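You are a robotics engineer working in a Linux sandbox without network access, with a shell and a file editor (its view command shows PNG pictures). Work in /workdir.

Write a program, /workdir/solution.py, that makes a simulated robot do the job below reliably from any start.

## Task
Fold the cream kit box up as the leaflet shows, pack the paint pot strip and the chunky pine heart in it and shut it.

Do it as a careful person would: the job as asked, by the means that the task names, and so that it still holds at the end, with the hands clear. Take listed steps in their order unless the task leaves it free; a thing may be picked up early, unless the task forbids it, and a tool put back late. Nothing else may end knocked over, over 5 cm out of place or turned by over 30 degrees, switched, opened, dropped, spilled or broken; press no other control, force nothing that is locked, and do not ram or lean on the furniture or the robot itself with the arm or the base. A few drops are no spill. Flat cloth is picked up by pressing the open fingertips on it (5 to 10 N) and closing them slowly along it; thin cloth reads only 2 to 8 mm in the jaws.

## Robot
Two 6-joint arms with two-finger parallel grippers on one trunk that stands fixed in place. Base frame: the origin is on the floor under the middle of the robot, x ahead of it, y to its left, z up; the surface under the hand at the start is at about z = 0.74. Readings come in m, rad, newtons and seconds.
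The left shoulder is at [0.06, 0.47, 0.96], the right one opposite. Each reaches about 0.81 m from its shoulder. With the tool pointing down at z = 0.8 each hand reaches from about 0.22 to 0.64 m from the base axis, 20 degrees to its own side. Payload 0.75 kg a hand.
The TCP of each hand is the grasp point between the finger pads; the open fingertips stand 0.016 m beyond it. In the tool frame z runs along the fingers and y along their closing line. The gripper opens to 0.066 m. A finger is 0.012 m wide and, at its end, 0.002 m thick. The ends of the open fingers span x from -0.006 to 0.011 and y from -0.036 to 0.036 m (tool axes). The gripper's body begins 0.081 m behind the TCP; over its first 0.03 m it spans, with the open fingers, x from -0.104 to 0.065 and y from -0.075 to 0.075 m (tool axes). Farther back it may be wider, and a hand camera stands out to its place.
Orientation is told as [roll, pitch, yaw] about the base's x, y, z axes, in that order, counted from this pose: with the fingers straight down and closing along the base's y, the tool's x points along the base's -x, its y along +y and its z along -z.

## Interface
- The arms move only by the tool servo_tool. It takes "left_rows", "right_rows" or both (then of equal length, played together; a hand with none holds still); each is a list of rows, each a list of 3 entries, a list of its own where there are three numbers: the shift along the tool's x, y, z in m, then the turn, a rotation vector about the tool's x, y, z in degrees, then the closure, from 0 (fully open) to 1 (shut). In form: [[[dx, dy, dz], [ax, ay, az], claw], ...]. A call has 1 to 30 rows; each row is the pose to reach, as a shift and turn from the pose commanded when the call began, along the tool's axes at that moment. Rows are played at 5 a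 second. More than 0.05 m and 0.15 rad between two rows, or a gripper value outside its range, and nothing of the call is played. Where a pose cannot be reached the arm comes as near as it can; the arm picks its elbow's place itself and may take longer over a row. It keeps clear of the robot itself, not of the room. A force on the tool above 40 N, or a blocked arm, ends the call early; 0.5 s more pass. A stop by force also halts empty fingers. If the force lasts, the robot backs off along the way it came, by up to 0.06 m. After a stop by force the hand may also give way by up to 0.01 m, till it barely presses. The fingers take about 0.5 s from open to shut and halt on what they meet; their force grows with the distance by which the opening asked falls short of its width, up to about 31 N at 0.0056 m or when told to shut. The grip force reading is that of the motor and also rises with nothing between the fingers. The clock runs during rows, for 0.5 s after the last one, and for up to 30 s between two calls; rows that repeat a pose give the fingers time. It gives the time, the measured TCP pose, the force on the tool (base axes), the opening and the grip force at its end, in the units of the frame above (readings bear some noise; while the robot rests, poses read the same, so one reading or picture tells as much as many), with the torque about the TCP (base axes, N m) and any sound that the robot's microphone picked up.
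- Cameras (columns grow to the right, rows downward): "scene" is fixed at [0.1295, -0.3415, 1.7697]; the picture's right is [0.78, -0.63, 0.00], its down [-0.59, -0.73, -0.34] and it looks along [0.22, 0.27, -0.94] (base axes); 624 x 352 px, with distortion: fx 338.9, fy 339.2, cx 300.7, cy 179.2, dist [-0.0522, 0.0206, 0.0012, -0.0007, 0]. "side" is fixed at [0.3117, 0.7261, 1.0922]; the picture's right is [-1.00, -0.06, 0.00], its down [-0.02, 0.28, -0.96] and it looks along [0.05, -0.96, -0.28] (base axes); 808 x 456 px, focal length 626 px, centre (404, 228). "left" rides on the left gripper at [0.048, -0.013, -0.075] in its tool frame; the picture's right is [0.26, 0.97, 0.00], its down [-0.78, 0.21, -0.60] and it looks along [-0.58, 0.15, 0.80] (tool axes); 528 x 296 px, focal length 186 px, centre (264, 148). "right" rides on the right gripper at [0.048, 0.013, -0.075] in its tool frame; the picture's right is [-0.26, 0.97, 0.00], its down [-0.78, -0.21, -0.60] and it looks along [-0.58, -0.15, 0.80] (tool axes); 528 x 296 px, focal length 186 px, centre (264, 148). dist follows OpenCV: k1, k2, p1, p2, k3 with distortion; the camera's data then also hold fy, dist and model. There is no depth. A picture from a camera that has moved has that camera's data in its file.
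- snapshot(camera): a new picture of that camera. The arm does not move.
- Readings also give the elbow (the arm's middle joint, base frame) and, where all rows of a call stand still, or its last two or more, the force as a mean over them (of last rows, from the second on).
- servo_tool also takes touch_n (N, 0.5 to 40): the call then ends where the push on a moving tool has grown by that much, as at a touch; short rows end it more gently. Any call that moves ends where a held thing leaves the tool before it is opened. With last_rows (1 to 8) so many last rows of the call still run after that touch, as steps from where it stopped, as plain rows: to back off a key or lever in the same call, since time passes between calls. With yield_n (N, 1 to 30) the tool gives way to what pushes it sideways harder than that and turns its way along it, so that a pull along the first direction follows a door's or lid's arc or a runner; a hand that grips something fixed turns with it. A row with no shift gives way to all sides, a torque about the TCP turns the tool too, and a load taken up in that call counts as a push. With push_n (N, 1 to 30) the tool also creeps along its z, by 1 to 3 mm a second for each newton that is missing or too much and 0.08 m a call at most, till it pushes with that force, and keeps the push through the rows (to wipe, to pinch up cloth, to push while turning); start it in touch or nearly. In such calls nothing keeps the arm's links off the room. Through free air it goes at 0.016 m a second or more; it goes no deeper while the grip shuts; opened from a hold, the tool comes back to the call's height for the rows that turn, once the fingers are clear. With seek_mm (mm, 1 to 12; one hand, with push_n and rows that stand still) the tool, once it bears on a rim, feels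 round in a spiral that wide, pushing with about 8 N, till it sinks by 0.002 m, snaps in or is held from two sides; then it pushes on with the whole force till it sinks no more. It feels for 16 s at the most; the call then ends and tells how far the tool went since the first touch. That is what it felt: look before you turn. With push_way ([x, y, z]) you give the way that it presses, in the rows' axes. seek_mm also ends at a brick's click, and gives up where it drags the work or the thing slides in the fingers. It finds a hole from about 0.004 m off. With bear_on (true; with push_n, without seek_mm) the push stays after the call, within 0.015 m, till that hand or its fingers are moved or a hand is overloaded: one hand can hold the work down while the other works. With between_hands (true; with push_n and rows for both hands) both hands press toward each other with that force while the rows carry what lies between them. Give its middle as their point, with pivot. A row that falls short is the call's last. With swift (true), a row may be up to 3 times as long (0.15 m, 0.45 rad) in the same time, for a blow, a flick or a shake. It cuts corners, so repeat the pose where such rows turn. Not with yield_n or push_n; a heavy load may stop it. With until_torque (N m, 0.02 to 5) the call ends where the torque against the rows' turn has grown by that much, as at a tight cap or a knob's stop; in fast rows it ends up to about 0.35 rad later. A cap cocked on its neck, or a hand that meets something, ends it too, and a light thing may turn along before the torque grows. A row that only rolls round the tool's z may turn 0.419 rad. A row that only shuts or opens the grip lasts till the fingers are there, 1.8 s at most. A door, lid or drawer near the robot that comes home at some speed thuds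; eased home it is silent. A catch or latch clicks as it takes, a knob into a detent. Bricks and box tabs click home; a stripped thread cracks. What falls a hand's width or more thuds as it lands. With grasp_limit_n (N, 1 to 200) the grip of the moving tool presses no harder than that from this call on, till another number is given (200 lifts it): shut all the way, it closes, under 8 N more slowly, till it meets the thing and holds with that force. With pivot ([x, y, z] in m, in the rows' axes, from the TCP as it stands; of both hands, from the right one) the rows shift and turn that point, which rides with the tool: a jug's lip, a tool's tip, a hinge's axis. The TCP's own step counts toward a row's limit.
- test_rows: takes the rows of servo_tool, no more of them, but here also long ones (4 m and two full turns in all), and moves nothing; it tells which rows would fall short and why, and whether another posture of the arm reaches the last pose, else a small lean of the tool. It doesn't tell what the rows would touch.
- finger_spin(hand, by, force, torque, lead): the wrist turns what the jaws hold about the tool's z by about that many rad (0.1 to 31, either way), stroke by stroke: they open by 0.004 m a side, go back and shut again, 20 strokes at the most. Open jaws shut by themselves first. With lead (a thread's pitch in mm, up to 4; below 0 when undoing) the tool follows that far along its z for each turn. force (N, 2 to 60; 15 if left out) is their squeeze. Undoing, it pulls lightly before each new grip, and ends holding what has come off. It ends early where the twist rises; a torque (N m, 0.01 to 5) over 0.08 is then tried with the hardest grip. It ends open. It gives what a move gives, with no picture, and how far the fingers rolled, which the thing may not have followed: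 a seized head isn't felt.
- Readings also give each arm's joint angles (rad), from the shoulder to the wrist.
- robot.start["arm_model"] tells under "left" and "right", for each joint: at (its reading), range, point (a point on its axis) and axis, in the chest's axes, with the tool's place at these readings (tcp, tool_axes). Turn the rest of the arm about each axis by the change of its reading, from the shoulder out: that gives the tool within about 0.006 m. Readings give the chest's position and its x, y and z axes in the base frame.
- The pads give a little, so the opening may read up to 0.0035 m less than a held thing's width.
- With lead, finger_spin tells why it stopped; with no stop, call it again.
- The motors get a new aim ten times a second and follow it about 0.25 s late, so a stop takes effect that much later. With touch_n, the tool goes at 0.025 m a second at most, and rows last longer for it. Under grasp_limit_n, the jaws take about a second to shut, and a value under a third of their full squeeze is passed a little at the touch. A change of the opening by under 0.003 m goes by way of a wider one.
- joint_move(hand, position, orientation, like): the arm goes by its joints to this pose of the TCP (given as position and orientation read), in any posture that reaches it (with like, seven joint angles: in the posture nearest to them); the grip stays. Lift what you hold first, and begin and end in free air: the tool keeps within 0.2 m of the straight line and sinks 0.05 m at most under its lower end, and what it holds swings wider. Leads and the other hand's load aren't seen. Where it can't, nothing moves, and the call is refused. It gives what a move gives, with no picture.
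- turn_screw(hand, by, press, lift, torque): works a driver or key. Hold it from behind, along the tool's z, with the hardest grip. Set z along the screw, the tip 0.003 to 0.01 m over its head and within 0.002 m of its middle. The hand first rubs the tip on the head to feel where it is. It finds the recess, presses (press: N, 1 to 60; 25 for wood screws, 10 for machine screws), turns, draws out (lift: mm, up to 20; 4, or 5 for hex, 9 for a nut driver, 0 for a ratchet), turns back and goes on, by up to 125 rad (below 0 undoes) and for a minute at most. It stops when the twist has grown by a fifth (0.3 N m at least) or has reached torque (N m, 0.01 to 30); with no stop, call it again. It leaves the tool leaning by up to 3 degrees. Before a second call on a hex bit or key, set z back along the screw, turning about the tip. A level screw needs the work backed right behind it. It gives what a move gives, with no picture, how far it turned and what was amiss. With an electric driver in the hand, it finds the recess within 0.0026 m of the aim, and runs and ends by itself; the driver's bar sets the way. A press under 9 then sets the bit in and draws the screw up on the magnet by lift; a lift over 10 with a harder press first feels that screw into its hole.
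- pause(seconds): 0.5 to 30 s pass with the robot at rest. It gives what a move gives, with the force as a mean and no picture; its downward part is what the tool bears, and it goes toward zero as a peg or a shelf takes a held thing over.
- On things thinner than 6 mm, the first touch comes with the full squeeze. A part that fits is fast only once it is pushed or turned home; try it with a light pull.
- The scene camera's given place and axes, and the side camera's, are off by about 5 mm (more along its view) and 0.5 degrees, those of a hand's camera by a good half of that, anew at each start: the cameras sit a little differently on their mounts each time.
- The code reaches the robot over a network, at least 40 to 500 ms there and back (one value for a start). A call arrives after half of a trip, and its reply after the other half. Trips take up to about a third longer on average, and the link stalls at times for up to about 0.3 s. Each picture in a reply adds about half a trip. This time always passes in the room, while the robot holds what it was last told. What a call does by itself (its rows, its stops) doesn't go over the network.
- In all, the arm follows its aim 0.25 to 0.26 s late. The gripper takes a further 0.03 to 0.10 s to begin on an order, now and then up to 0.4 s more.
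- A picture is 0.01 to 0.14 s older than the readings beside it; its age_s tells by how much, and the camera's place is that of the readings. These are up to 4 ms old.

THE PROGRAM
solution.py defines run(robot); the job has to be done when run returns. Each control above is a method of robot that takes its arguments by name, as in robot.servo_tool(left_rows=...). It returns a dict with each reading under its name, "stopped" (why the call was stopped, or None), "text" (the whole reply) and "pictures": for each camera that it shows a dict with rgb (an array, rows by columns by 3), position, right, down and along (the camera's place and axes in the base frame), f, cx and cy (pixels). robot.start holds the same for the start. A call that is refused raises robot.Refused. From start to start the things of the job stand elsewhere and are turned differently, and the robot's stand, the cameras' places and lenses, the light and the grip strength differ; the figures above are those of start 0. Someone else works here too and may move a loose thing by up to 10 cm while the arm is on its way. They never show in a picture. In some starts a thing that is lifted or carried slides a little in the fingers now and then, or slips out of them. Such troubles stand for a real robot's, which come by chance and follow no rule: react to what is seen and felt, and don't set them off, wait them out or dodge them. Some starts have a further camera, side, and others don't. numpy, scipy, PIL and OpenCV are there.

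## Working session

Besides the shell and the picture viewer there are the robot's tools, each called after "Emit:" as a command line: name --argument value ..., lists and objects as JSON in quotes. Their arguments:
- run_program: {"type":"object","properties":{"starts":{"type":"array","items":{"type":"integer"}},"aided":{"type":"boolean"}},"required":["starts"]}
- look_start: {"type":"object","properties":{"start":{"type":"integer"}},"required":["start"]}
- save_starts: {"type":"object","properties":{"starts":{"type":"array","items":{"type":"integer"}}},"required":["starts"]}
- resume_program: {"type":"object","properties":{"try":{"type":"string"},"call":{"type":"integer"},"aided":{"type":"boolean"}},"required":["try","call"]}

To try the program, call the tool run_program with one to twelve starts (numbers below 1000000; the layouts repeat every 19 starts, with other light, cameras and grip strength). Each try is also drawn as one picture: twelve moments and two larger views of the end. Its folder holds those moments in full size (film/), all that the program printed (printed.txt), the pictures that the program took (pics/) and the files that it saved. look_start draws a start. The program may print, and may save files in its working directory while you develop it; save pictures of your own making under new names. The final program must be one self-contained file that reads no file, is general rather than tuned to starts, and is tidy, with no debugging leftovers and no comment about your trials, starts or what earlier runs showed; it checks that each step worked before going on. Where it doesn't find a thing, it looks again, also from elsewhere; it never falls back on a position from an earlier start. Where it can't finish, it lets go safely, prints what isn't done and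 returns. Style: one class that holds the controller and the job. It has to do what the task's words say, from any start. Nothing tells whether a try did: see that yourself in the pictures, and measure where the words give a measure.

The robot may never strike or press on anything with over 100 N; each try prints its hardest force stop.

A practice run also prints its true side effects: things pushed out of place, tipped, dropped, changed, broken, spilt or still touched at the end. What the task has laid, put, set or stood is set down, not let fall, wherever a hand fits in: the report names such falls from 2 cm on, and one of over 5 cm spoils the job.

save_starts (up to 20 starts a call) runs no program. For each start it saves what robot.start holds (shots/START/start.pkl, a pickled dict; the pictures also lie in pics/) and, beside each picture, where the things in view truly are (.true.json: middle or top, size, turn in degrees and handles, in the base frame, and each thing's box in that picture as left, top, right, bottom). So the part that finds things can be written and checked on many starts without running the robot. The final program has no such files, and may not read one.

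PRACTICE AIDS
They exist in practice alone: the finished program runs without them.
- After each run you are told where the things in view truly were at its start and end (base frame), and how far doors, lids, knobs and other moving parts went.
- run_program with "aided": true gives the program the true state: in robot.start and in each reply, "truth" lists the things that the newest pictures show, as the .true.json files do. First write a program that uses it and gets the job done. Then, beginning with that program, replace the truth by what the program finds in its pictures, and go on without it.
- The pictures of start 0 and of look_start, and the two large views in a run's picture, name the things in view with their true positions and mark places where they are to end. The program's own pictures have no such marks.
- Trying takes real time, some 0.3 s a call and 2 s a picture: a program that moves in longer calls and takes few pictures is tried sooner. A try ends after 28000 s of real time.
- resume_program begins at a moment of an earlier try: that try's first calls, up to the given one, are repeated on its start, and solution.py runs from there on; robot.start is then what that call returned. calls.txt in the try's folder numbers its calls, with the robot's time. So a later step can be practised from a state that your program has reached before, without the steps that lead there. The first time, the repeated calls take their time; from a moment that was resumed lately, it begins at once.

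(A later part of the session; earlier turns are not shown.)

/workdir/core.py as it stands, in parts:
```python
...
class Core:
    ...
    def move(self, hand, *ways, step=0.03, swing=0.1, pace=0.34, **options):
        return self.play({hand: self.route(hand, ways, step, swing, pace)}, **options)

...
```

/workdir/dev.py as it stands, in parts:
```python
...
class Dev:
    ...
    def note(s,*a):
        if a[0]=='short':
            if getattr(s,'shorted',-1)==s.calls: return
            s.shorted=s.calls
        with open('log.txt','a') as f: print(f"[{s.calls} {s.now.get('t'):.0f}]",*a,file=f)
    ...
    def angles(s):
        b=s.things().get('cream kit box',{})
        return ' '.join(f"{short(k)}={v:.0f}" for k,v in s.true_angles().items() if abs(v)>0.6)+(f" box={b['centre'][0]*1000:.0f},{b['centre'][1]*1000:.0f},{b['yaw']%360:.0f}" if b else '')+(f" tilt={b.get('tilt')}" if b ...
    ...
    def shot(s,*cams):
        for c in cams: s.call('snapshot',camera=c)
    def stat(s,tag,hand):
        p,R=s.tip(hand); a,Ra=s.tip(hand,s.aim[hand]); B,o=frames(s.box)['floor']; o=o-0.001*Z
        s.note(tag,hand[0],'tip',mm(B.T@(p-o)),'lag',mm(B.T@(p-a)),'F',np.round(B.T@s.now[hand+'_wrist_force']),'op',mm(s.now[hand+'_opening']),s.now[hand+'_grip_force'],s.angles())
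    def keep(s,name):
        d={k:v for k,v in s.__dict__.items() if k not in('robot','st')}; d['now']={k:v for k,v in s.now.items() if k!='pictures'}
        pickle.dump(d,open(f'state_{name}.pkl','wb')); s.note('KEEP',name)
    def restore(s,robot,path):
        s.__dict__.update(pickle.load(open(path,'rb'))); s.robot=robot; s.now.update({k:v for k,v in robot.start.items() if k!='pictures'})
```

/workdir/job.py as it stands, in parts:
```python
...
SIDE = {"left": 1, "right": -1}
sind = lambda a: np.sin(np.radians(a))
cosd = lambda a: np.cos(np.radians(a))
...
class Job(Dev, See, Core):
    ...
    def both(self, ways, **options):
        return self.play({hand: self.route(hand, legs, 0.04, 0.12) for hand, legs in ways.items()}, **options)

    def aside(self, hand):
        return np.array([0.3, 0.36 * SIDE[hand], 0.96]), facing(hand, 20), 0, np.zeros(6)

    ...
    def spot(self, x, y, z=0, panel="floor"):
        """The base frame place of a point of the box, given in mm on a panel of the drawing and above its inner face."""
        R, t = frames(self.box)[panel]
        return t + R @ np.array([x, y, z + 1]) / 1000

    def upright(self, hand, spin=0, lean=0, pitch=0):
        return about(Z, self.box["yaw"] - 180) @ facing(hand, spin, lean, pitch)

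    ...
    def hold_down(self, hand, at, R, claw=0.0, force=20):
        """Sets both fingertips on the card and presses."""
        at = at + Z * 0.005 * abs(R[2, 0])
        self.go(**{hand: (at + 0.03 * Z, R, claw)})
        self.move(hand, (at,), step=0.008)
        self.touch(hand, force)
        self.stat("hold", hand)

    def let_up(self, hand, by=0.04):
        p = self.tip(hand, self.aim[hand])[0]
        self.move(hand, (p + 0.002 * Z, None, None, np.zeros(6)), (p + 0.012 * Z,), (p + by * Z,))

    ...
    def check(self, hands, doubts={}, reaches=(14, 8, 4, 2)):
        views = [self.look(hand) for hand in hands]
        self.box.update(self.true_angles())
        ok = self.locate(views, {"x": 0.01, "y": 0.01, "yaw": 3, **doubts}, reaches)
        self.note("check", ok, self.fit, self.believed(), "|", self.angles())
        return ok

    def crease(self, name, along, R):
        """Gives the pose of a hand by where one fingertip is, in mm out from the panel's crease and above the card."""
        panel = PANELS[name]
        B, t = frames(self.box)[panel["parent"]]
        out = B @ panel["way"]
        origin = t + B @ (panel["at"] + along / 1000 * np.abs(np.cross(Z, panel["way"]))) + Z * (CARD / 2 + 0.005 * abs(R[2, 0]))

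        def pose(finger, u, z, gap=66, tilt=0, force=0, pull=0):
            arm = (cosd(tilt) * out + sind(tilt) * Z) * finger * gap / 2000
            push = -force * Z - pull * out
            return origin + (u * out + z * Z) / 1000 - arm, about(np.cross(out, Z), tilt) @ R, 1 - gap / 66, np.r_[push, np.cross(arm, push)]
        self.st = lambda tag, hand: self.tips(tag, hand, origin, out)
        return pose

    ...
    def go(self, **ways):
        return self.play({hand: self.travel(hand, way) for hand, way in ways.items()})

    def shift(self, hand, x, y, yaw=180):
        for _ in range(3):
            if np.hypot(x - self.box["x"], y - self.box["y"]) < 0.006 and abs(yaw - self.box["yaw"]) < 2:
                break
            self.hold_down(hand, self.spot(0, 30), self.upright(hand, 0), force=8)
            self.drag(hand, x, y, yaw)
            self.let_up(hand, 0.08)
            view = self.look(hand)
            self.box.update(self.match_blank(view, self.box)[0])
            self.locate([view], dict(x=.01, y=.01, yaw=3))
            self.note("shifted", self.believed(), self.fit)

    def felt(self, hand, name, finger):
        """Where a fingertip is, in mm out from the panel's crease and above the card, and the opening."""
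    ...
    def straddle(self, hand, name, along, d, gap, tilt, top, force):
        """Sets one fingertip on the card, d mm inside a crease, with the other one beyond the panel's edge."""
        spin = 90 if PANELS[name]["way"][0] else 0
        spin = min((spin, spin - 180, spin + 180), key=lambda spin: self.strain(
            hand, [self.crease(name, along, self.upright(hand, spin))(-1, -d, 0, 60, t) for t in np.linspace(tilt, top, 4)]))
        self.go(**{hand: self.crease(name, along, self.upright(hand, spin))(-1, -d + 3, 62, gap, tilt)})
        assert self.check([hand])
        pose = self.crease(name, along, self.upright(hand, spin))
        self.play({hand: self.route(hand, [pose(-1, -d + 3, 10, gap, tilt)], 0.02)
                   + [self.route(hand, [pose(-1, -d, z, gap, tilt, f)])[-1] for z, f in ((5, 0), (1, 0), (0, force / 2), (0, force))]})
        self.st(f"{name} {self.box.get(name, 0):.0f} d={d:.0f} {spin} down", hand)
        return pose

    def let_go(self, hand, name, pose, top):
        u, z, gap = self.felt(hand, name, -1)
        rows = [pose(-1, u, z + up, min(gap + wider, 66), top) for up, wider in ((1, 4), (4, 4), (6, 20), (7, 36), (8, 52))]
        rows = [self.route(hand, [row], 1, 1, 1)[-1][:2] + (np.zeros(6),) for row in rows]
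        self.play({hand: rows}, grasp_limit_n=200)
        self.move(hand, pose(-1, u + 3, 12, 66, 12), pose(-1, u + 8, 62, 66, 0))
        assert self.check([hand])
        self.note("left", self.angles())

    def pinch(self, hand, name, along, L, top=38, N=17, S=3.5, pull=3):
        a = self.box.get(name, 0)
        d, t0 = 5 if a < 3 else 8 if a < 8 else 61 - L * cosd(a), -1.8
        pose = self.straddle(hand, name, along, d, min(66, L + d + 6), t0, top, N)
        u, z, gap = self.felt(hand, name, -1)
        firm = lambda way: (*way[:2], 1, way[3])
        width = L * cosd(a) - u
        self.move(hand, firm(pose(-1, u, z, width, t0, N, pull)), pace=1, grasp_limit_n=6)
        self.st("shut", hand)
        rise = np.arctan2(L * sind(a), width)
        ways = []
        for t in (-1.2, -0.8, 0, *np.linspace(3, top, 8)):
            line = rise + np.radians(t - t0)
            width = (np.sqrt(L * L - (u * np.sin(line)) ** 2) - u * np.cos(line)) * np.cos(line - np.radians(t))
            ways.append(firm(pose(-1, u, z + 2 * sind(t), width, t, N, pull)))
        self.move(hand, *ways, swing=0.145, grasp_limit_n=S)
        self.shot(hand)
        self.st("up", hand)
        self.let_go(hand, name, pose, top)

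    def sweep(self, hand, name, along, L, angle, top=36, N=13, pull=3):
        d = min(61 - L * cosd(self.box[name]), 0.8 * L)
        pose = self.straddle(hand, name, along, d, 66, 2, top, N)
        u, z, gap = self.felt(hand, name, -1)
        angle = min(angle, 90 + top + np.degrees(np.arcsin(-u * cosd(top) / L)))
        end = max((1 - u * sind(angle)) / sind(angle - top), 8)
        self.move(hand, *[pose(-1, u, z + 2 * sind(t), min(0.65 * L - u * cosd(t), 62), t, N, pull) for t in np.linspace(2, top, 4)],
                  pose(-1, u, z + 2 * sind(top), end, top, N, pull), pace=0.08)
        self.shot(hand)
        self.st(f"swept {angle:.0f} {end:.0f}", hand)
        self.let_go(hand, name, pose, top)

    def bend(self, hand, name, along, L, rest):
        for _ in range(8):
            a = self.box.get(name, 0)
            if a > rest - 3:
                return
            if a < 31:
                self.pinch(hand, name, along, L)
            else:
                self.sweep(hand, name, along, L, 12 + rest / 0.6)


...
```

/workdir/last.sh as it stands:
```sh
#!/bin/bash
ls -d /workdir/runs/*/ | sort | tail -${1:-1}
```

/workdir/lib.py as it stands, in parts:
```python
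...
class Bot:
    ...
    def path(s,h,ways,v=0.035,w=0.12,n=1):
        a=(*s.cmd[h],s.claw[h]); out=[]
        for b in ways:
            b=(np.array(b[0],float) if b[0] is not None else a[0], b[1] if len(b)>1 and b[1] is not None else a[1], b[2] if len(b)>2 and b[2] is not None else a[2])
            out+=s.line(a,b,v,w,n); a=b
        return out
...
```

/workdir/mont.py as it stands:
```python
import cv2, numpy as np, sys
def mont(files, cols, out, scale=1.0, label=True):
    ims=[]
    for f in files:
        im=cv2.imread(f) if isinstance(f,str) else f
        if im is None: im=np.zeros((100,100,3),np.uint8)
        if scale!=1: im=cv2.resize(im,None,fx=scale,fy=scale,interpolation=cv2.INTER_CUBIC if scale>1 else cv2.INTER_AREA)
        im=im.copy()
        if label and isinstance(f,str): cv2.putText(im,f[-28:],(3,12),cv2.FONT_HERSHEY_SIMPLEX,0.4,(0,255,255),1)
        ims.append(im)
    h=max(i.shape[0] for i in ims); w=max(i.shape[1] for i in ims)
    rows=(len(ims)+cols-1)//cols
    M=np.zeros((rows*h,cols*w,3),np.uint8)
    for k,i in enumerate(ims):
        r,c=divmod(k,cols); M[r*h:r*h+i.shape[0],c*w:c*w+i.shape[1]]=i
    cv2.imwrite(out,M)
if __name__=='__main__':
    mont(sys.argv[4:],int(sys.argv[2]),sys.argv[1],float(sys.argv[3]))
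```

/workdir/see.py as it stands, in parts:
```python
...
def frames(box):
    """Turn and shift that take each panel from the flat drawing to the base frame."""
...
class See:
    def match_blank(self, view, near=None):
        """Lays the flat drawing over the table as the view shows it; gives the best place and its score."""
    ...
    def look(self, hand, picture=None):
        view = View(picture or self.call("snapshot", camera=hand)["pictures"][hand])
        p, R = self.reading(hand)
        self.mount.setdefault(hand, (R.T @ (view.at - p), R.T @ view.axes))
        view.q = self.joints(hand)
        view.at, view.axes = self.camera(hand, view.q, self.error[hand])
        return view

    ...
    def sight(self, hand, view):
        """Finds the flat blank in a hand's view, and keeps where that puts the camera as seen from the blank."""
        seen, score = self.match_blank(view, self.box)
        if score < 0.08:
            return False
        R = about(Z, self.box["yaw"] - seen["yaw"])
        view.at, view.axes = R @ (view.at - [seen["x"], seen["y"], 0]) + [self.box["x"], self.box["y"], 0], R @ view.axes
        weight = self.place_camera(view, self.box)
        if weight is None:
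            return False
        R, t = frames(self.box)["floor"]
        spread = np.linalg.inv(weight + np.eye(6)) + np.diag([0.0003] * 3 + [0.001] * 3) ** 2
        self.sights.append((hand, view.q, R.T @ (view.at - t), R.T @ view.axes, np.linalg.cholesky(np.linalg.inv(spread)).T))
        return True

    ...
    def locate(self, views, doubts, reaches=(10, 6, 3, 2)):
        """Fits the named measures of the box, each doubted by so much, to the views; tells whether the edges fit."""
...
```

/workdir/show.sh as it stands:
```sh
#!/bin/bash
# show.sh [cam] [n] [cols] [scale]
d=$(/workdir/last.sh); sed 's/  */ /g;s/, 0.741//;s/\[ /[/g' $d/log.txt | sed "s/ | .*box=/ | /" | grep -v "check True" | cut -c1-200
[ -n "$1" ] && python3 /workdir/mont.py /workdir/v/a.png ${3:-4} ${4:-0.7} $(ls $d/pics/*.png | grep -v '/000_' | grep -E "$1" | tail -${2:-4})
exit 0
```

```bash
cd /workdir
python3 - <<'E'
s=open('job.py').read()
a=s.index('    def let_go('); b=s.index('    def pinch(')
s=s[:a]+'''    def let_go(self, hand, name, pose, top):
        u, z, gap = self.felt(hand, name, -1)
        self.claw[hand] = 1 - gap / 66
        self.move(hand, pose(-1, u, z, min(gap + 4, 66), top, 6, -3), pose(-1, u, z, 66, top, 6, -3), pose(-1, u, z + 1, 66, top),
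                  pose(-1, u, 6, 66, top), pose(-1, u + 3, 14, 66, 12), pose(-1, u + 8, 70, 66, 0), pace=0.08, grasp_limit_n=200)
        assert self.check([hand])
        self.note("left", self.angles())

    def angle(self, name):
        return self.box.get(name, 0) + (self.box.get("ridge", 0) if name == "inner" else 0)

'''+s[b:]
s=s.replace('a = self.box.get(name, 0)\n','a = self.angle(name)\n').replace('cosd(self.box[name])','cosd(self.angle(name))')
s=s.replace('frames(self.box)[panel["parent"]]','frames(self.box)["floor"]')
s=s.replace('-d + 3, 62, gap','-d + 3, 70, gap')
s=s.replace('''            if a > rest - 3:
                return
''','''            if a > rest - 4:
                return
            if np.hypot(self.box["x"] - self.home[0], self.box["y"] - self.home[1]) > 0.015:
                self.shift(hand, *self.home)
''')
s=s.replace("self.sweep(hand, name, along, L, 12 + rest / 0.6)","self.sweep(hand, name, along, L, (24 if name == 'inner' else 12) + rest / 0.6)")
s=s.replace('''        end = max((1 - u * sind(angle)) / sind(angle - top), 8)
''','''        end = max((1 - u * sind(angle)) / sind(angle - top), 8) + (4 if name == "inner" else 0)
''')
s=s.replace('''self.hold_down(hand, self.spot(0, 30), self.upright(hand, 0), force=8)''','''self.hold_down(hand, self.spot(0, -30 * SIDE[hand]), self.upright(hand, 0), force=8)''')
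s=s.replace('''            view = self.look(hand)
            self.box.update(self.match_blank(view, self.box)[0])
            self.locate([view], dict(x=.01, y=.01, yaw=3))
''','''            self.check([hand])
''')
s=s.replace('''POSES =''','''    def hold_floor(self, hand):
        self.hold_down(hand, self.spot(0, -68 * SIDE[hand]), self.upright(hand, 90, 15), force=10)

    def fold_ear(self, hand, name, end=137):
        """Sweeps the shut fingertips round the ear's crease."""
        panel = PANELS[name]
        sign = np.sign(panel["at"][0])
        R = self.upright(hand, 90, 15)
        def at(angle, r=44):
            B, t = frames({**self.box, name: angle})[name]
            p = t + B @ (np.array([sign * 0.125, panel["at"][1], 0]) + panel["way"] * r / 1000)
            return p - 0.022 * Z
        first = self.box.get(name, 0) - 32
        self.go(**{hand: (at(first), R, 1)})
        self.move(hand, *[(at(a),) for a in np.linspace(first, end, 10)], step=0.012)
        self.shot(hand)
        self.stat("ear", hand)
        self.move(hand, (at(end - 20),), (at(end - 45),), (at(end - 70),), (at(end - 70) + 0.04 * Z,), step=0.015)
        self.shot(hand)
        self.note("left", self.angles())


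POSES =''')
s=s.replace('''self.sweep(hand, name, along, L, (24 if name == 'inner' else 12) + rest / 0.6)


''','''self.sweep(hand, name, along, L, (24 if name == 'inner' else 12) + rest / 0.6)

''')
open('job.py','w').write(s)
E
cat > solution.py <<'E'
import sys; sys.path.insert(0,'/workdir')
from job import *
def run(robot):
    j=Job.__new__(Job); j.restore(robot,'/workdir/runs/035_start10/state_flat.pkl')
    j.home=(0.374,-0.03)
    j.bend('right','right side',55,52.8,73)
    j.bend('right','left side',55,52.8,73)
    j.keep('sides')
    j.hold_floor('right')
    j.fold_ear('left','right front ear')
    j.fold_ear('left','left front ear')
    j.let_up('right',0.08)
    j.both({'right':[(j.spot(0,160,110),)],'left':[(j.spot(0,-100,100),None,0)]})
    assert j.check(['left','right'])
    j.hold_floor('left')
    j.fold_ear('right','right back ear')
    j.fold_ear('right','left back ear')
    j.let_up('left',0.08)
    j.both({'right':[j.aside('right')]})
    assert j.check(['left'])
    j.keep('ears')
    j.shot('scene','side')
E
```

```text
(no output)
```

Emit:
resume_program --try "runs/035_start10" --call 83 --aided true

```text
start 10: the program ran to its end; ended at 457 s after 176 calls; force stops 4, the hardest at 57 N; side effects: none; picture: runs/036_start10/film.png
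truly, at the start (base frame, m): cream kit box middle [0.382, -0.011, 0.741], turned -172.0 degrees; paint pot strip middle [0.355, 0.302, 0.752], turned -99.0 degrees; cream kit box inside top [0.382, -0.012, 0.742], turned -172.0 degrees; chunky pine heart middle [0.459, 0.251, 0.75], turned 147.0 degrees; cream kit box right side middle [0.28, -0.025, 0.741], turned to -0.0 degrees (shut 90.0, open 0.0); cream kit box back wall middle [0.396, -0.117, 0.741], turned to -0.0 degrees (shut 90.0, open 0.0); cream kit box right back ear middle [0.295, -0.13, 0.741], turned to 0.0 degrees (shut 90.0, open 0.0); cream kit box front wall middle [0.367, 0.095, 0.741], turned to -0.0 degrees (shut 90.0, open 0.0); cream kit box inner wall middle [0.359, 0.152, 0.741], turned to -0.0 degrees (shut 90.0, open 0.0); cream kit box right front ear middle [0.266, 0.081, 0.741], turned to -0.0 degrees (shut 90.0, open 0.0); cream kit box left side middle [0.484, 0.003, 0.741], turned to -0.0 degrees (shut 90.0, open 0.0); cream kit box wall top middle [0.363, 0.124, 0.741], turned to -0.0 degrees (shut 90.0, open 0.0); cream kit box left back ear middle [0.498, -0.102, 0.741], turned to 0.0 degrees (shut 90.0, open 0.0); cream kit box left front ear middle [0.469, 0.109, 0.741], turned to -0.0 degrees (shut 90.0, open 0.0); cream kit box lid middle [0.41, -0.218, 0.741], turned to 0.0 degrees (shut 90.0, open 0.0); blue sock middle [0.549, 0.345, 0.744], its own corners (two of the hem, then the upper outer ends) [[0.408, 0.382, 0.745], [0.541, 0.279, 0.745], [0.701, 0.352, 0.746], [0.674, 0.402, 0.747]], the middle of its top edge [0.521, 0.35, 0.741], 100% lying open
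truly, at the end (base frame, m): cream kit box middle [0.375, -0.03, 0.741], turned 177.0 degrees; paint pot strip middle [0.355, 0.302, 0.752], turned -99.0 degrees; cream kit box inside top [0.375, -0.031, 0.743], turned 177.0 degrees; chunky pine heart middle [0.459, 0.251, 0.75], turned 147.0 degrees; cream kit box right front ear middle [0.317, 0.067, 0.775], turned to 56.6 degrees (shut 90.0, open 0.0); cream kit box front wall middle [0.381, 0.077, 0.742], turned to 0.7 degrees (shut 90.0, open 0.0); cream kit box wall top middle [0.382, 0.106, 0.742], turned to -0.0 degrees (shut 90.0, open 0.0); cream kit box right side middle [0.289, -0.025, 0.766], turned to 68.5 degrees (shut 90.0, open 0.0); cream kit box inner wall middle [0.384, 0.135, 0.742], turned to -0.0 degrees (shut 90.0, open 0.0); cream kit box left front ear middle [0.483, 0.071, 0.742], turned to 0.7 degrees (shut 90.0, open 0.0); cream kit box left side middle [0.477, -0.036, 0.741], turned to 0.0 degrees (shut 90.0, open 0.0); cream kit box back wall middle [0.369, -0.137, 0.741], turned to -0.0 degrees (shut 90.0, open 0.0); cream kit box right back ear middle [0.292, -0.13, 0.769], turned to 18.9 degrees (shut 90.0, open 0.0); cream kit box left back ear middle [0.471, -0.142, 0.741], turned to 0.4 degrees (shut 90.0, open 0.0); cream kit box lid flap middle [0.357, -0.337, 0.741], turned to 0.0 degrees (shut 90.0, open 0.0); cream kit box right lid wing middle [0.27, -0.237, 0.741], turned to 0.2 degrees (shut 90.0, open 0.0)
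truly, parts that move: cream kit box right side turns from 90 (shut) to 0 (open) degrees: -0 at the start, -0 to 130.3 on the way, 68.5 at the end; cream kit box back wall turns from 90 (shut) to 0 (open) degrees: -0 at the start, -0 to 0.3 on the way, -0 at the end; cream kit box right back ear turns from 90 (shut) to 0 (open) degrees: 0 at the start, 0 to 18.9 on the way, 18.9 at the end; cream kit box front wall turns from 90 (shut) to 0 (open) degrees: -0 at the start, -0 to 0.8 on the way, 0.7 at the end; cream kit box inner wall turns from 90 (shut) to 0 (open) degrees: -0 at the start, -0.1 to -0 on the way, -0 at the end; cream kit box right front ear turns from 90 (shut) to 0 (open) degrees: -0 at the start, -0 to 145.6 on the way, 56.6 at the end; cream kit box left side turns from 90 (shut) to 0 (open) degrees: -0 at the start, -0 to 0.5 on the way, 0 at the end; cream kit box wall top turns from 90 (shut) to 0 (open) degrees: -0 at the start, -0.1 to -0 on the way, -0 at the end
```

```bash
cd /workdir; ./show.sh 'side|scene' 2 2 0.8 | grep -v "down in\|shut in"
```

```text
[89 144] up in [0.6 1.5] out [27.2 22.5] tilt 38.3 F [1. 13.] 33.9 0.0 Rs=14 box=365,-30,181
[91 149] left Rs=14 box=364,-27,181
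[97 159] up in [-2.5 1.7] out [34.7 31.6] tilt 38.8 F [4. 21.] 47.7 10.3 Rs=54 box=368,-26,181
[99 164] left Rs=24 box=368,-25,181
[105 174] up in [-10.7 1.5] out [25.9 30.5] tilt 38.4 F [3. 20.] 46.8 2.9 Rs=77 box=368,-24,181
[107 178] left Rs=39 box=367,-23,181
[112 187] swept 134 16 in [-16.7 1.2] out [-4.6 10.1] tilt 36.5 F [7. 20.] 15.1 0.0 Rs=124 box=367,-23,180
[114 193] left Rs=65 box=365,-22,180
[119 202] swept 134 29 in [-36.1 1.1] out [-13.4 17.8] tilt 36.4 F [8. 20.] 28.2 0.1 Rs=130 box=365,-22,180
[121 207] left Rs=70 box=368,-20,181
[127 220] up in [0.6 2.2] out [0.6 2.2] tilt 36.0 F [-0. 1.] 0.0 18.8 Rs=70 box=371,-21,181
[129 226] left Rs=70 box=375,-23,180
[135 235] up in [-5.4 1.3] out [19.8 20.2] tilt 36.8 F [2. 10.] 31.5 0.1 Rs=70 box=377,-23,180
[137 240] left Rs=70 box=379,-26,180
[143 250] up in [-4.8 1.9] out [12.7 15.1] tilt 36.9 F [3. 5.] 21.9 0.0 Rs=70 box=383,-26,180
[145 256] left Rs=70 box=384,-29,179
[149 264] hold r tip [2. 28.6 2.3] lag [2. -1.4 0. ] F [-1. -1. 18.] op 65.7 0.0 Rs=70 box=384,-29,179
[153 268] dragged r tip [20.8 28.4 2.8] lag [-2.2 0.5 0.5] F [5. 8. 13.] op 65.1 0.1 Rs=70 box=368,-30,179
[156 271] shifted 374.5,-30.1,179.4 Rs=70 (86, 87, 0.08)
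[162 283] up in [-5.9 1.5] out [13.5 16.1] tilt 37.0 F [3. 6.] 24.3 0.1 Rs=70 box=371,-30,179
[164 289] left Rs=69 box=372,-33,179
[170 298] up in [-5.4 1.8] out [15.8 17.6] tilt 36.8 F [1. 8.] 26.4 0.0 Rs=69 box=374,-34,179
[172 304] left Rs=69 box=376,-37,178
[178 314] up in [-3.3 1.7] out [10.7 12.2] tilt 36.8 F [2. 5.] 17.5 0.0 Rs=69 box=378,-37,178
[180 320] left Rs=69 box=377,-38,178
[186 329] up in [-4. 1.6] out [18.4 18.6] tilt 37.1 F [1. 10.] 28.1 0.0 Rs=69 box=380,-38,178
[188 335] left Rs=69 box=382,-40,177
[192 343] hold r tip [1.4 29.4 2.4] lag [1.4 -0.6 0.1] F [2. 3. 18.] op 65.3 0.1 Rs=69 box=383,-40,177
[195 346] dragged r tip [13.8 21.1 2.7] lag [-19.6 12.1 0.4] F [-2. 5. 11.] op 65.3 0.0 Rs=69 box=372,-31,177
[198 349] shifted 376.4,-31.7,177.5 Rs=69 (83, 84, 0.1)
[202 356] hold r tip [1.5 30.3 2.6] lag [1.5 0.3 -0.1] F [2. 2. 18.] op 65.2 0.1 Rs=69 box=371,-30,178
[203 357] dragged r tip [0.2 30.2 2.7] lag [-2.5 1.5 -0. ] F [4. 6. 15.] op 65.1 0.0 Rs=69 box=371,-30,178
[206 359] shifted 377.4,-30.4,177.4 Rs=69 (85, 83, 0.09)
[210 366] hold r tip [0.2 30.1 2.3] lag [0.2 0.1 0. ] F [1. 2. 17.] op 64.9 0.0 Rs=69 box=371,-29,178
[211 367] dragged r tip [0.5 30. 2.4] lag [-1.8 0.2 0.1] F [-3. -4. 12.] op 65.4 0.1 Rs=69 box=371,-29,178
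[214 369] shifted 378.0,-29.0,177.4 Rs=69 (83, 82, 0.06)
[220 382] up in [-3.2 1.7] out [11.1 12.5] tilt 36.8 F [3. 5.] 17.9 0.0 Rs=69 box=373,-30,177
[222 388] left Rs=69 box=374,-31,177
[222 388] KEEP sides
[226 398] hold r tip [1.7 68.4 3.4] lag [1.7 0.4 -0.2] F [-2. -0. 18.] op 65.6 0.1 Rs=69 box=375,-31,177
[229 407] ear l tip [63.9 -47. 33.1] lag [-1.6 -1.5 -2.2] F [2. -5. 2.] op 0.2 25.6 Rs=62 Rf=146 box=375,-31,177
[231 410] left Rs=62 Rf=76 box=375,-31,177
[232 414] REPLY stopped in row 14 (left the force on the tool passed its limit at 47 N (the readings are from after the stop); the
[233 416] REPLY stopped in row 5 (left h the force on the tool passed its limit at 46 N (the readings are from after the stop); the
[234 416] ear l tip [-134.4 -117.5 1.4] lag [0. 0. 0.] F [2. -1. 3.] op 2.1 0.4 Rs=62 box=375,-31,177
[236 419] left Rs=62 box=375,-31,177
[244 430] hold l tip [1.1 -70. 2.7] lag [1.1 -2. -1.7] F [1. 1. 8.] op 65.9 0.0 Rs=62 Rf=47 box=375,-30,177
[247 438] ear r tip [63.9 36. 54.5] lag [-8.4 -9.5 18.4] F [2. 3. 1.] op 0.1 22.8 Rs=71 Rf=43 Lf=1 Rb=19 front=1 box=375,-30,177
[249 441] left Rs=70 Rf=43 Lf=1 Rb=19 front=1 box=375,-30,177
[250 444] REPLY stopped in row 12 (right the force on the tool passed its limit at 40 N (the readings are from after the stop); the
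[251 446] REPLY stopped in row 5 (right the force on the tool passed its limit at 57 N (the readings are from after the stop); the
[252 446] ear r tip [-136.8 106.7 0.9] lag [0. 0. 0.] F [3. 1. 1.] op 0.1 23.1 Rs=69 Rf=44 Lf=1 Rb=19 front=1 box=375,-30,177
[254 450] left Rs=69 Rf=44 Lf=1 front=1 box=375,-30,177
[257 455] KEEP ears
```

```bash
cd /workdir; ./show.sh | grep -A2 "left side.*down" | grep -v '^--' | cut -c1-130 | head -24; grep -c short runs/036_start10/log.txt; grep "^\[12[2-9]" runs/036_start10/log.txt | cut -c1-150 | head
```

```text
[124 214] left side 0 d=5 -90 down in [-7. -0.4] out [58.9 -2.6] tilt -1.9 F [1. 25.] 65.9 0.3 Rs=70 box=368,-20,181
[125 215] shut in [-6.5 -0.1] out [52.8 -2. ] tilt -1.8 F [2. 14.] 59.3 6.5 Rs=70 box=368,-20,181
[127 220] up in [0.6 2.2] out [0.6 2.2] tilt 36.0 F [-0. 1.] 0.0 18.8 Rs=70 box=371,-21,181
[132 231] left side 0 d=5 270 down in [-7.2 -0.5] out [58.6 -2.6] tilt -1.8 F [1. 26.] 65.8 0.4 Rs=70 box=375,-23,180
[133 232] shut in [-7.4 -0.1] out [51.6 -2. ] tilt -1.8 F [8. 14.] 59.0 0.0 Rs=70 box=375,-23,180
[135 235] up in [-5.4 1.3] out [19.8 20.2] tilt 36.8 F [2. 10.] 31.5 0.1 Rs=70 box=377,-23,180
[140 246] left side 0 d=5 -90 down in [-8. -0.2] out [58. -2.6] tilt -2.1 F [-6. 28.] 66.0 0.0 Rs=70 box=379,-26,180
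[141 247] shut in [-7.4 -0.2] out [52.2 -2. ] tilt -1.7 F [3. 16.] 59.6 9.3 Rs=70 box=380,-26,180
[143 250] up in [-4.8 1.9] out [12.7 15.1] tilt 36.9 F [3. 5.] 21.9 0.0 Rs=70 box=383,-26,180
[159 278] left side 0 d=5 270 down in [-7.7 -0.5] out [58.3 -2.8] tilt -2.0 F [-3. 25.] 66.0 0.1 Rs=70 box=368,-29,180
[160 280] shut in [-7.3 -0.1] out [52.7 -2.2] tilt -2.0 F [4. 17.] 60.0 8.5 Rs=70 box=369,-29,180
[162 283] up in [-5.9 1.5] out [13.5 16.1] tilt 37.0 F [3. 6.] 24.3 0.1 Rs=70 box=371,-30,179
[167 294] left side 0 d=5 -90 down in [-7. -0.5] out [59. -2.5] tilt -1.7 F [2. 26.] 66.0 0.1 Rs=69 box=372,-33,179
[168 295] shut in [-7.2 -0.3] out [50.9 -2.1] tilt -1.8 F [7. 16.] 58.1 4.4 Rs=69 box=372,-33,179
[170 298] up in [-5.4 1.8] out [15.8 17.6] tilt 36.8 F [1. 8.] 26.4 0.0 Rs=69 box=374,-34,179
[175 309] left side 0 d=5 270 down in [-6.5 -0.3] out [59.4 -2.6] tilt -2.0 F [-3. 25.] 66.0 0.0 Rs=69 box=376,-37,178
[176 310] shut in [-6.6 -0.2] out [51.9 -2.1] tilt -1.9 F [2. 13.] 58.5 7.7 Rs=69 box=376,-37,178
[178 314] up in [-3.3 1.7] out [10.7 12.2] tilt 36.8 F [2. 5.] 17.5 0.0 Rs=69 box=378,-37,178
[183 325] left side 0 d=5 -90 down in [-6.3 -0.6] out [59.8 -2.7] tilt -1.8 F [0. 27.] 66.2 0.2 Rs=69 box=377,-38,178
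[184 326] shut in [-5.6 -0.4] out [51.5 -2.3] tilt -1.9 F [3. 18.] 57.1 12.3 Rs=69 box=378,-38,178
[186 329] up in [-4. 1.6] out [18.4 18.6] tilt 37.1 F [1. 10.] 28.1 0.0 Rs=69 box=380,-38,178
[217 377] left side 0 d=5 270 down in [-6.4 -0.6] out [59.8 -2.7] tilt -1.9 F [2. 29.] 66.2 0.9 Rs=69 box=371,-29,178
[218 378] shut in [-5.9 -0.1] out [52.3 -2. ] tilt -1.8 F [3. 16.] 58.3 7.3 Rs=69 box=371,-29,178
[220 382] up in [-3.2 1.7] out [11.1 12.5] tilt 36.8 F [3. 5.] 17.9 0.0 Rs=69 box=373,-30,177
0
[123 211] check True (114, 120, 0.13) 373.3,-19.2,180.9 Rs=70 | Rs=70 box=368,-20,181
[124 214] left side 0 d=5 -90 down in [-7.  -0.4] out [58.9 -2.6] tilt -1.9 F [ 1. 25.] 65.9 0.3 Rs=70 box=368,-20,181
[125 215] shut in [-6.5 -0.1] out [52.8 -2. ] tilt -1.8 F [ 2. 14.] 59.3 6.5 Rs=70 box=368,-20,181
[127 220] up in [0.6 2.2] out [0.6 2.2] tilt 36.0 F [-0.  1.] 0.0 18.8 Rs=70 box=371,-21,181
[129 226] check True (114, 120, 0.18) 381.1,-21.5,180.3 Rs=70 | Rs=70 box=375,-23,180
[129 226] left Rs=70 box=375,-23,180
```

```bash
cd /workdir
python3 - <<'E'
s=open('job.py').read()
a=s.index('    def pinch('); b=s.index('    def sweep(')
s=s[:a]+'''    def pinch(self, hand, name, along, L, top=38, N=17, pull=3, t0=-2.0, rate=1.5):
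        a = self.angle(name)
        d = 5 if a < 8 else 61 - L * cosd(a)
        pose = self.straddle(hand, name, along, d, min(66, L + d + 6), t0, top, N)
        u, z, gap = self.felt(hand, name, -1)
        width = L * cosd(a) - u
        for tight in (width - 2.5, width - 5.7):
            self.move(hand, (*pose(-1, u, z, width, t0)[:2], 1 - tight / 66, pose(-1, u, z, width, t0, N, pull)[3]), pace=0.07)
            self.st("shut", hand)
            if self.now[hand + "_grip_force"] > 4:
                break
        u, z, gap = self.felt(hand, name, -1)
        ways = [pose(-1, u, z + 2 * sind(t), gap, t, N, pull) for t in np.arange(-1, top, rate)]
        self.move(hand, *[(p, R, None, load) for p, R, _, load in ways])
        self.shot(hand)
        self.st("up", hand)
        self.let_go(hand, name, pose, top)

'''+s[b:]
open('job.py','w').write(s)
E
cat > solution.py <<'E'
import sys; sys.path.insert(0,'/workdir')
from job import *
def run(robot):
    j=Job.__new__(Job); j.restore(robot,'/workdir/runs/035_start10/state_flat.pkl')
    j.home=(0.374,-0.03)
    for name,along,L in (('left side',55,52.8),('left wing',15,45.3),('flap',0,43.8),('right wing',15,45.3),('right side',55,52.8)):
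        for i in range(3):
            j.pinch('right',name,along,L)
            if j.angle(name)>3: break
E
```

```text
(no output)
```

Emit:
resume_program --try "runs/035_start10" --call 83 --aided true

```text
start 10: the program ran to its end; ended at 243 s after 48 calls; force stops 0; side effects: none; picture: runs/037_start10/film.png
truly, at the start (base frame, m): cream kit box middle [0.382, -0.011, 0.741], turned -172.0 degrees; paint pot strip middle [0.355, 0.302, 0.752], turned -99.0 degrees; cream kit box inside top [0.382, -0.012, 0.742], turned -172.0 degrees; chunky pine heart middle [0.459, 0.251, 0.75], turned 147.0 degrees; cream kit box right side middle [0.28, -0.025, 0.741], turned to -0.0 degrees (shut 90.0, open 0.0); cream kit box back wall middle [0.396, -0.117, 0.741], turned to -0.0 degrees (shut 90.0, open 0.0); cream kit box right back ear middle [0.295, -0.13, 0.741], turned to 0.0 degrees (shut 90.0, open 0.0); cream kit box front wall middle [0.367, 0.095, 0.741], turned to -0.0 degrees (shut 90.0, open 0.0); cream kit box inner wall middle [0.359, 0.152, 0.741], turned to -0.0 degrees (shut 90.0, open 0.0); cream kit box right front ear middle [0.266, 0.081, 0.741], turned to -0.0 degrees (shut 90.0, open 0.0); cream kit box left side middle [0.484, 0.003, 0.741], turned to -0.0 degrees (shut 90.0, open 0.0); cream kit box wall top middle [0.363, 0.124, 0.741], turned to -0.0 degrees (shut 90.0, open 0.0); cream kit box left back ear middle [0.498, -0.102, 0.741], turned to 0.0 degrees (shut 90.0, open 0.0); cream kit box left front ear middle [0.469, 0.109, 0.741], turned to -0.0 degrees (shut 90.0, open 0.0); cream kit box lid middle [0.41, -0.218, 0.741], turned to 0.0 degrees (shut 90.0, open 0.0); blue sock middle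 [0.549, 0.345, 0.744], its own corners (two of the hem, then the upper outer ends) [[0.408, 0.382, 0.745], [0.541, 0.279, 0.745], [0.701, 0.352, 0.746], [0.674, 0.402, 0.747]], the middle of its top edge [0.521, 0.35, 0.741], 100% lying open
truly, at the end (base frame, m): cream kit box middle [0.37, -0.034, 0.741], turned 180.0 degrees; paint pot strip middle [0.355, 0.302, 0.752], turned -99.0 degrees; cream kit box inside top [0.37, -0.035, 0.742], turned 180.0 degrees; chunky pine heart middle [0.459, 0.251, 0.75], turned 147.0 degrees; cream kit box right side middle [0.268, -0.033, 0.744], turned to 5.6 degrees (shut 90.0, open 0.0); cream kit box right back ear middle [0.268, -0.14, 0.744], turned to 0.2 degrees (shut 90.0, open 0.0); cream kit box back wall middle [0.37, -0.141, 0.741], turned to 0.1 degrees (shut 90.0, open 0.0); cream kit box right front ear middle [0.269, 0.074, 0.744], turned to 0.3 degrees (shut 90.0, open 0.0); cream kit box right lid wing middle [0.277, -0.246, 0.744], turned to 8.0 degrees (shut 90.0, open 0.0); cream kit box front wall middle [0.371, 0.073, 0.741], turned to 0.3 degrees (shut 90.0, open 0.0); cream kit box lid middle [0.37, -0.243, 0.741], turned to -0.1 degrees (shut 90.0, open 0.0); cream kit box wall top middle [0.371, 0.102, 0.742], turned to -0.0 degrees (shut 90.0, open 0.0); cream kit box left side middle [0.473, -0.034, 0.743], turned to 4.3 degrees (shut 90.0, open 0.0); cream kit box left back ear middle [0.472, -0.14, 0.743], turned to 0.3 degrees (shut 90.0, open 0.0); cream kit box inner wall middle [0.371, 0.131, 0.742], turned to -0.0 degrees (shut 90.0, open 0.0); cream kit box left lid wing middle [0.461, -0.247, 0.748], turned to 19.9 degrees (shut 90.0, open 0.0)
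truly, parts that move: cream kit box right side turns from 90 (shut) to 0 (open) degrees: -0 at the start, -0 to 5.6 on the way, 5.6 at the end; cream kit box back wall turns from 90 (shut) to 0 (open) degrees: -0 at the start, -0.1 to 0.2 on the way, 0.1 at the end; cream kit box right back ear turns from 90 (shut) to 0 (open) degrees: 0 at the start, 0 to 0.3 on the way, 0.2 at the end; cream kit box front wall turns from 90 (shut) to 0 (open) degrees: -0 at the start, -0 to 0.3 on the way, 0.3 at the end; cream kit box inner wall turns from 90 (shut) to 0 (open) degrees: -0 at the start, -0 to -0 on the way, -0 at the end; cream kit box right front ear turns from 90 (shut) to 0 (open) degrees: -0 at the start, -0 to 0.3 on the way, 0.3 at the end; cream kit box left side turns from 90 (shut) to 0 (open) degrees: -0 at the start, -0 to 4.3 on the way, 4.3 at the end; cream kit box wall top turns from 90 (shut) to 0 (open) degrees: -0 at the start, -0 to -0 on the way, -0 at the end
```

```bash
cd /workdir; ./show.sh
```

```text
[86 139] left side 0 d=5 270 down in [-7.4 -0.4] out [58.4 -2.7] tilt -2.0 F [-6. 26.] 65.8 0.1 box=368,-28,181
[87 141] shut in [-6.7 -0.1] out [52.7 -1.8] tilt -1.7 F [7. 16.] 59.4 6.0 Ls=1 box=369,-28,181
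[89 147] up in [-7.1 1.2] out [38.4 34.4] tilt 36.2 F [6. 14.] 56.3 0.1 Ls=4 box=369,-28,180
[91 151] left Ls=4 box=372,-30,180
[94 157] left wing 0 d=5 270 down in [-6.7 -0.6] out [50.3 -2.7] tilt -2.1 F [-4. 27.] 57.0 0.8 Ls=4 box=372,-30,180
[95 158] shut in [-6.4 -0.8] out [44.7 -2.9] tilt -2.3 F [5. 18.] 51.2 6.5 Ls=4 box=372,-30,180
[97 164] up in [-7.4 0.8] out [31.1 29. ] tilt 36.1 F [5. 14.] 47.7 0.1 Ls=4 Lw=3 box=372,-30,180
[99 168] left Ls=4 Lw=3 box=372,-32,180
[102 174] left wing 3 d=5 270 down in [-5.9 -0.6] out [50.1 -2.7] tilt -2.2 F [-1. 25.] 56.1 0.8 Ls=4 Lw=3 box=372,-32,180
[103 175] shut in [-5.8 -0.5] out [44.6 -2.5] tilt -2.2 F [6. 19.] 50.4 6.5 Ls=4 Lw=3 box=372,-32,180
[105 181] up in [-7. 0.9] out [32. 29.3] tilt 36.0 F [5. 14.] 48.2 0.0 Ls=4 Lw=46 box=372,-31,180
[107 186] left Ls=4 Lw=20 box=372,-32,180
[110 193] flap 0 d=5 0 down in [-4.9 -0.6] out [49.8 -2.4] tilt -1.9 F [1. 30.] 54.7 0.1 Ls=4 Lw=20 box=372,-32,180
[111 194] shut in [-4.4 -0.5] out [43.3 -2.2] tilt -2.0 F [7. 26.] 47.7 5.8 Ls=4 Lw=20 box=372,-32,180
[113 201] up in [-4.5 0.9] out [30.7 26.9] tilt 36.5 F [4. 20.] 43.7 0.1 Ls=4 Lw=20 flap=11 box=372,-32,180
[115 205] left Ls=4 Lw=20 flap=11 box=373,-34,180
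[118 213] right wing 0 d=5 -90 down in [-4.6 -0.3] out [52. -2.1] tilt -1.9 F [1. 32.] 56.6 0.1 Ls=4 Lw=20 flap=11 box=373,-34,180
[119 215] shut in [-4.3 -0.6] out [45.6 -2.1] tilt -1.7 F [9. 32.] 49.9 7.7 Ls=4 Rw=1 Lw=20 flap=11 box=372,-34,180
[121 221] up in [-3.7 0.8] out [32.8 27.9] tilt 36.6 F [4. 22.] 45.5 0.0 Ls=4 Rw=8 Lw=20 flap=11 box=372,-34,180
[123 225] left Ls=4 Rw=8 Lw=20 flap=11 box=372,-34,180
[126 231] right side 0 d=5 270 down in [-7. 0.8] out [59. -1.3] tilt -1.8 F [-1. 32.] 66.0 0.0 Ls=4 Rw=8 Lw=20 box=372,-34,180
[127 232] shut in [-5.1 0.5] out [54. -1.5] tilt -1.9 F [6. 26.] 59.1 6.6 Ls=4 Rw=8 Lw=20 box=371,-34,180
[129 238] up in [-4.3 1.3] out [39.6 33.9] tilt 36.6 F [5. 21.] 54.7 0.1 Rs=6 Ls=4 Rw=8 Lw=20 box=371,-34,180
[131 242] left Rs=6 Ls=4 Rw=8 Lw=20 box=370,-34,180
```

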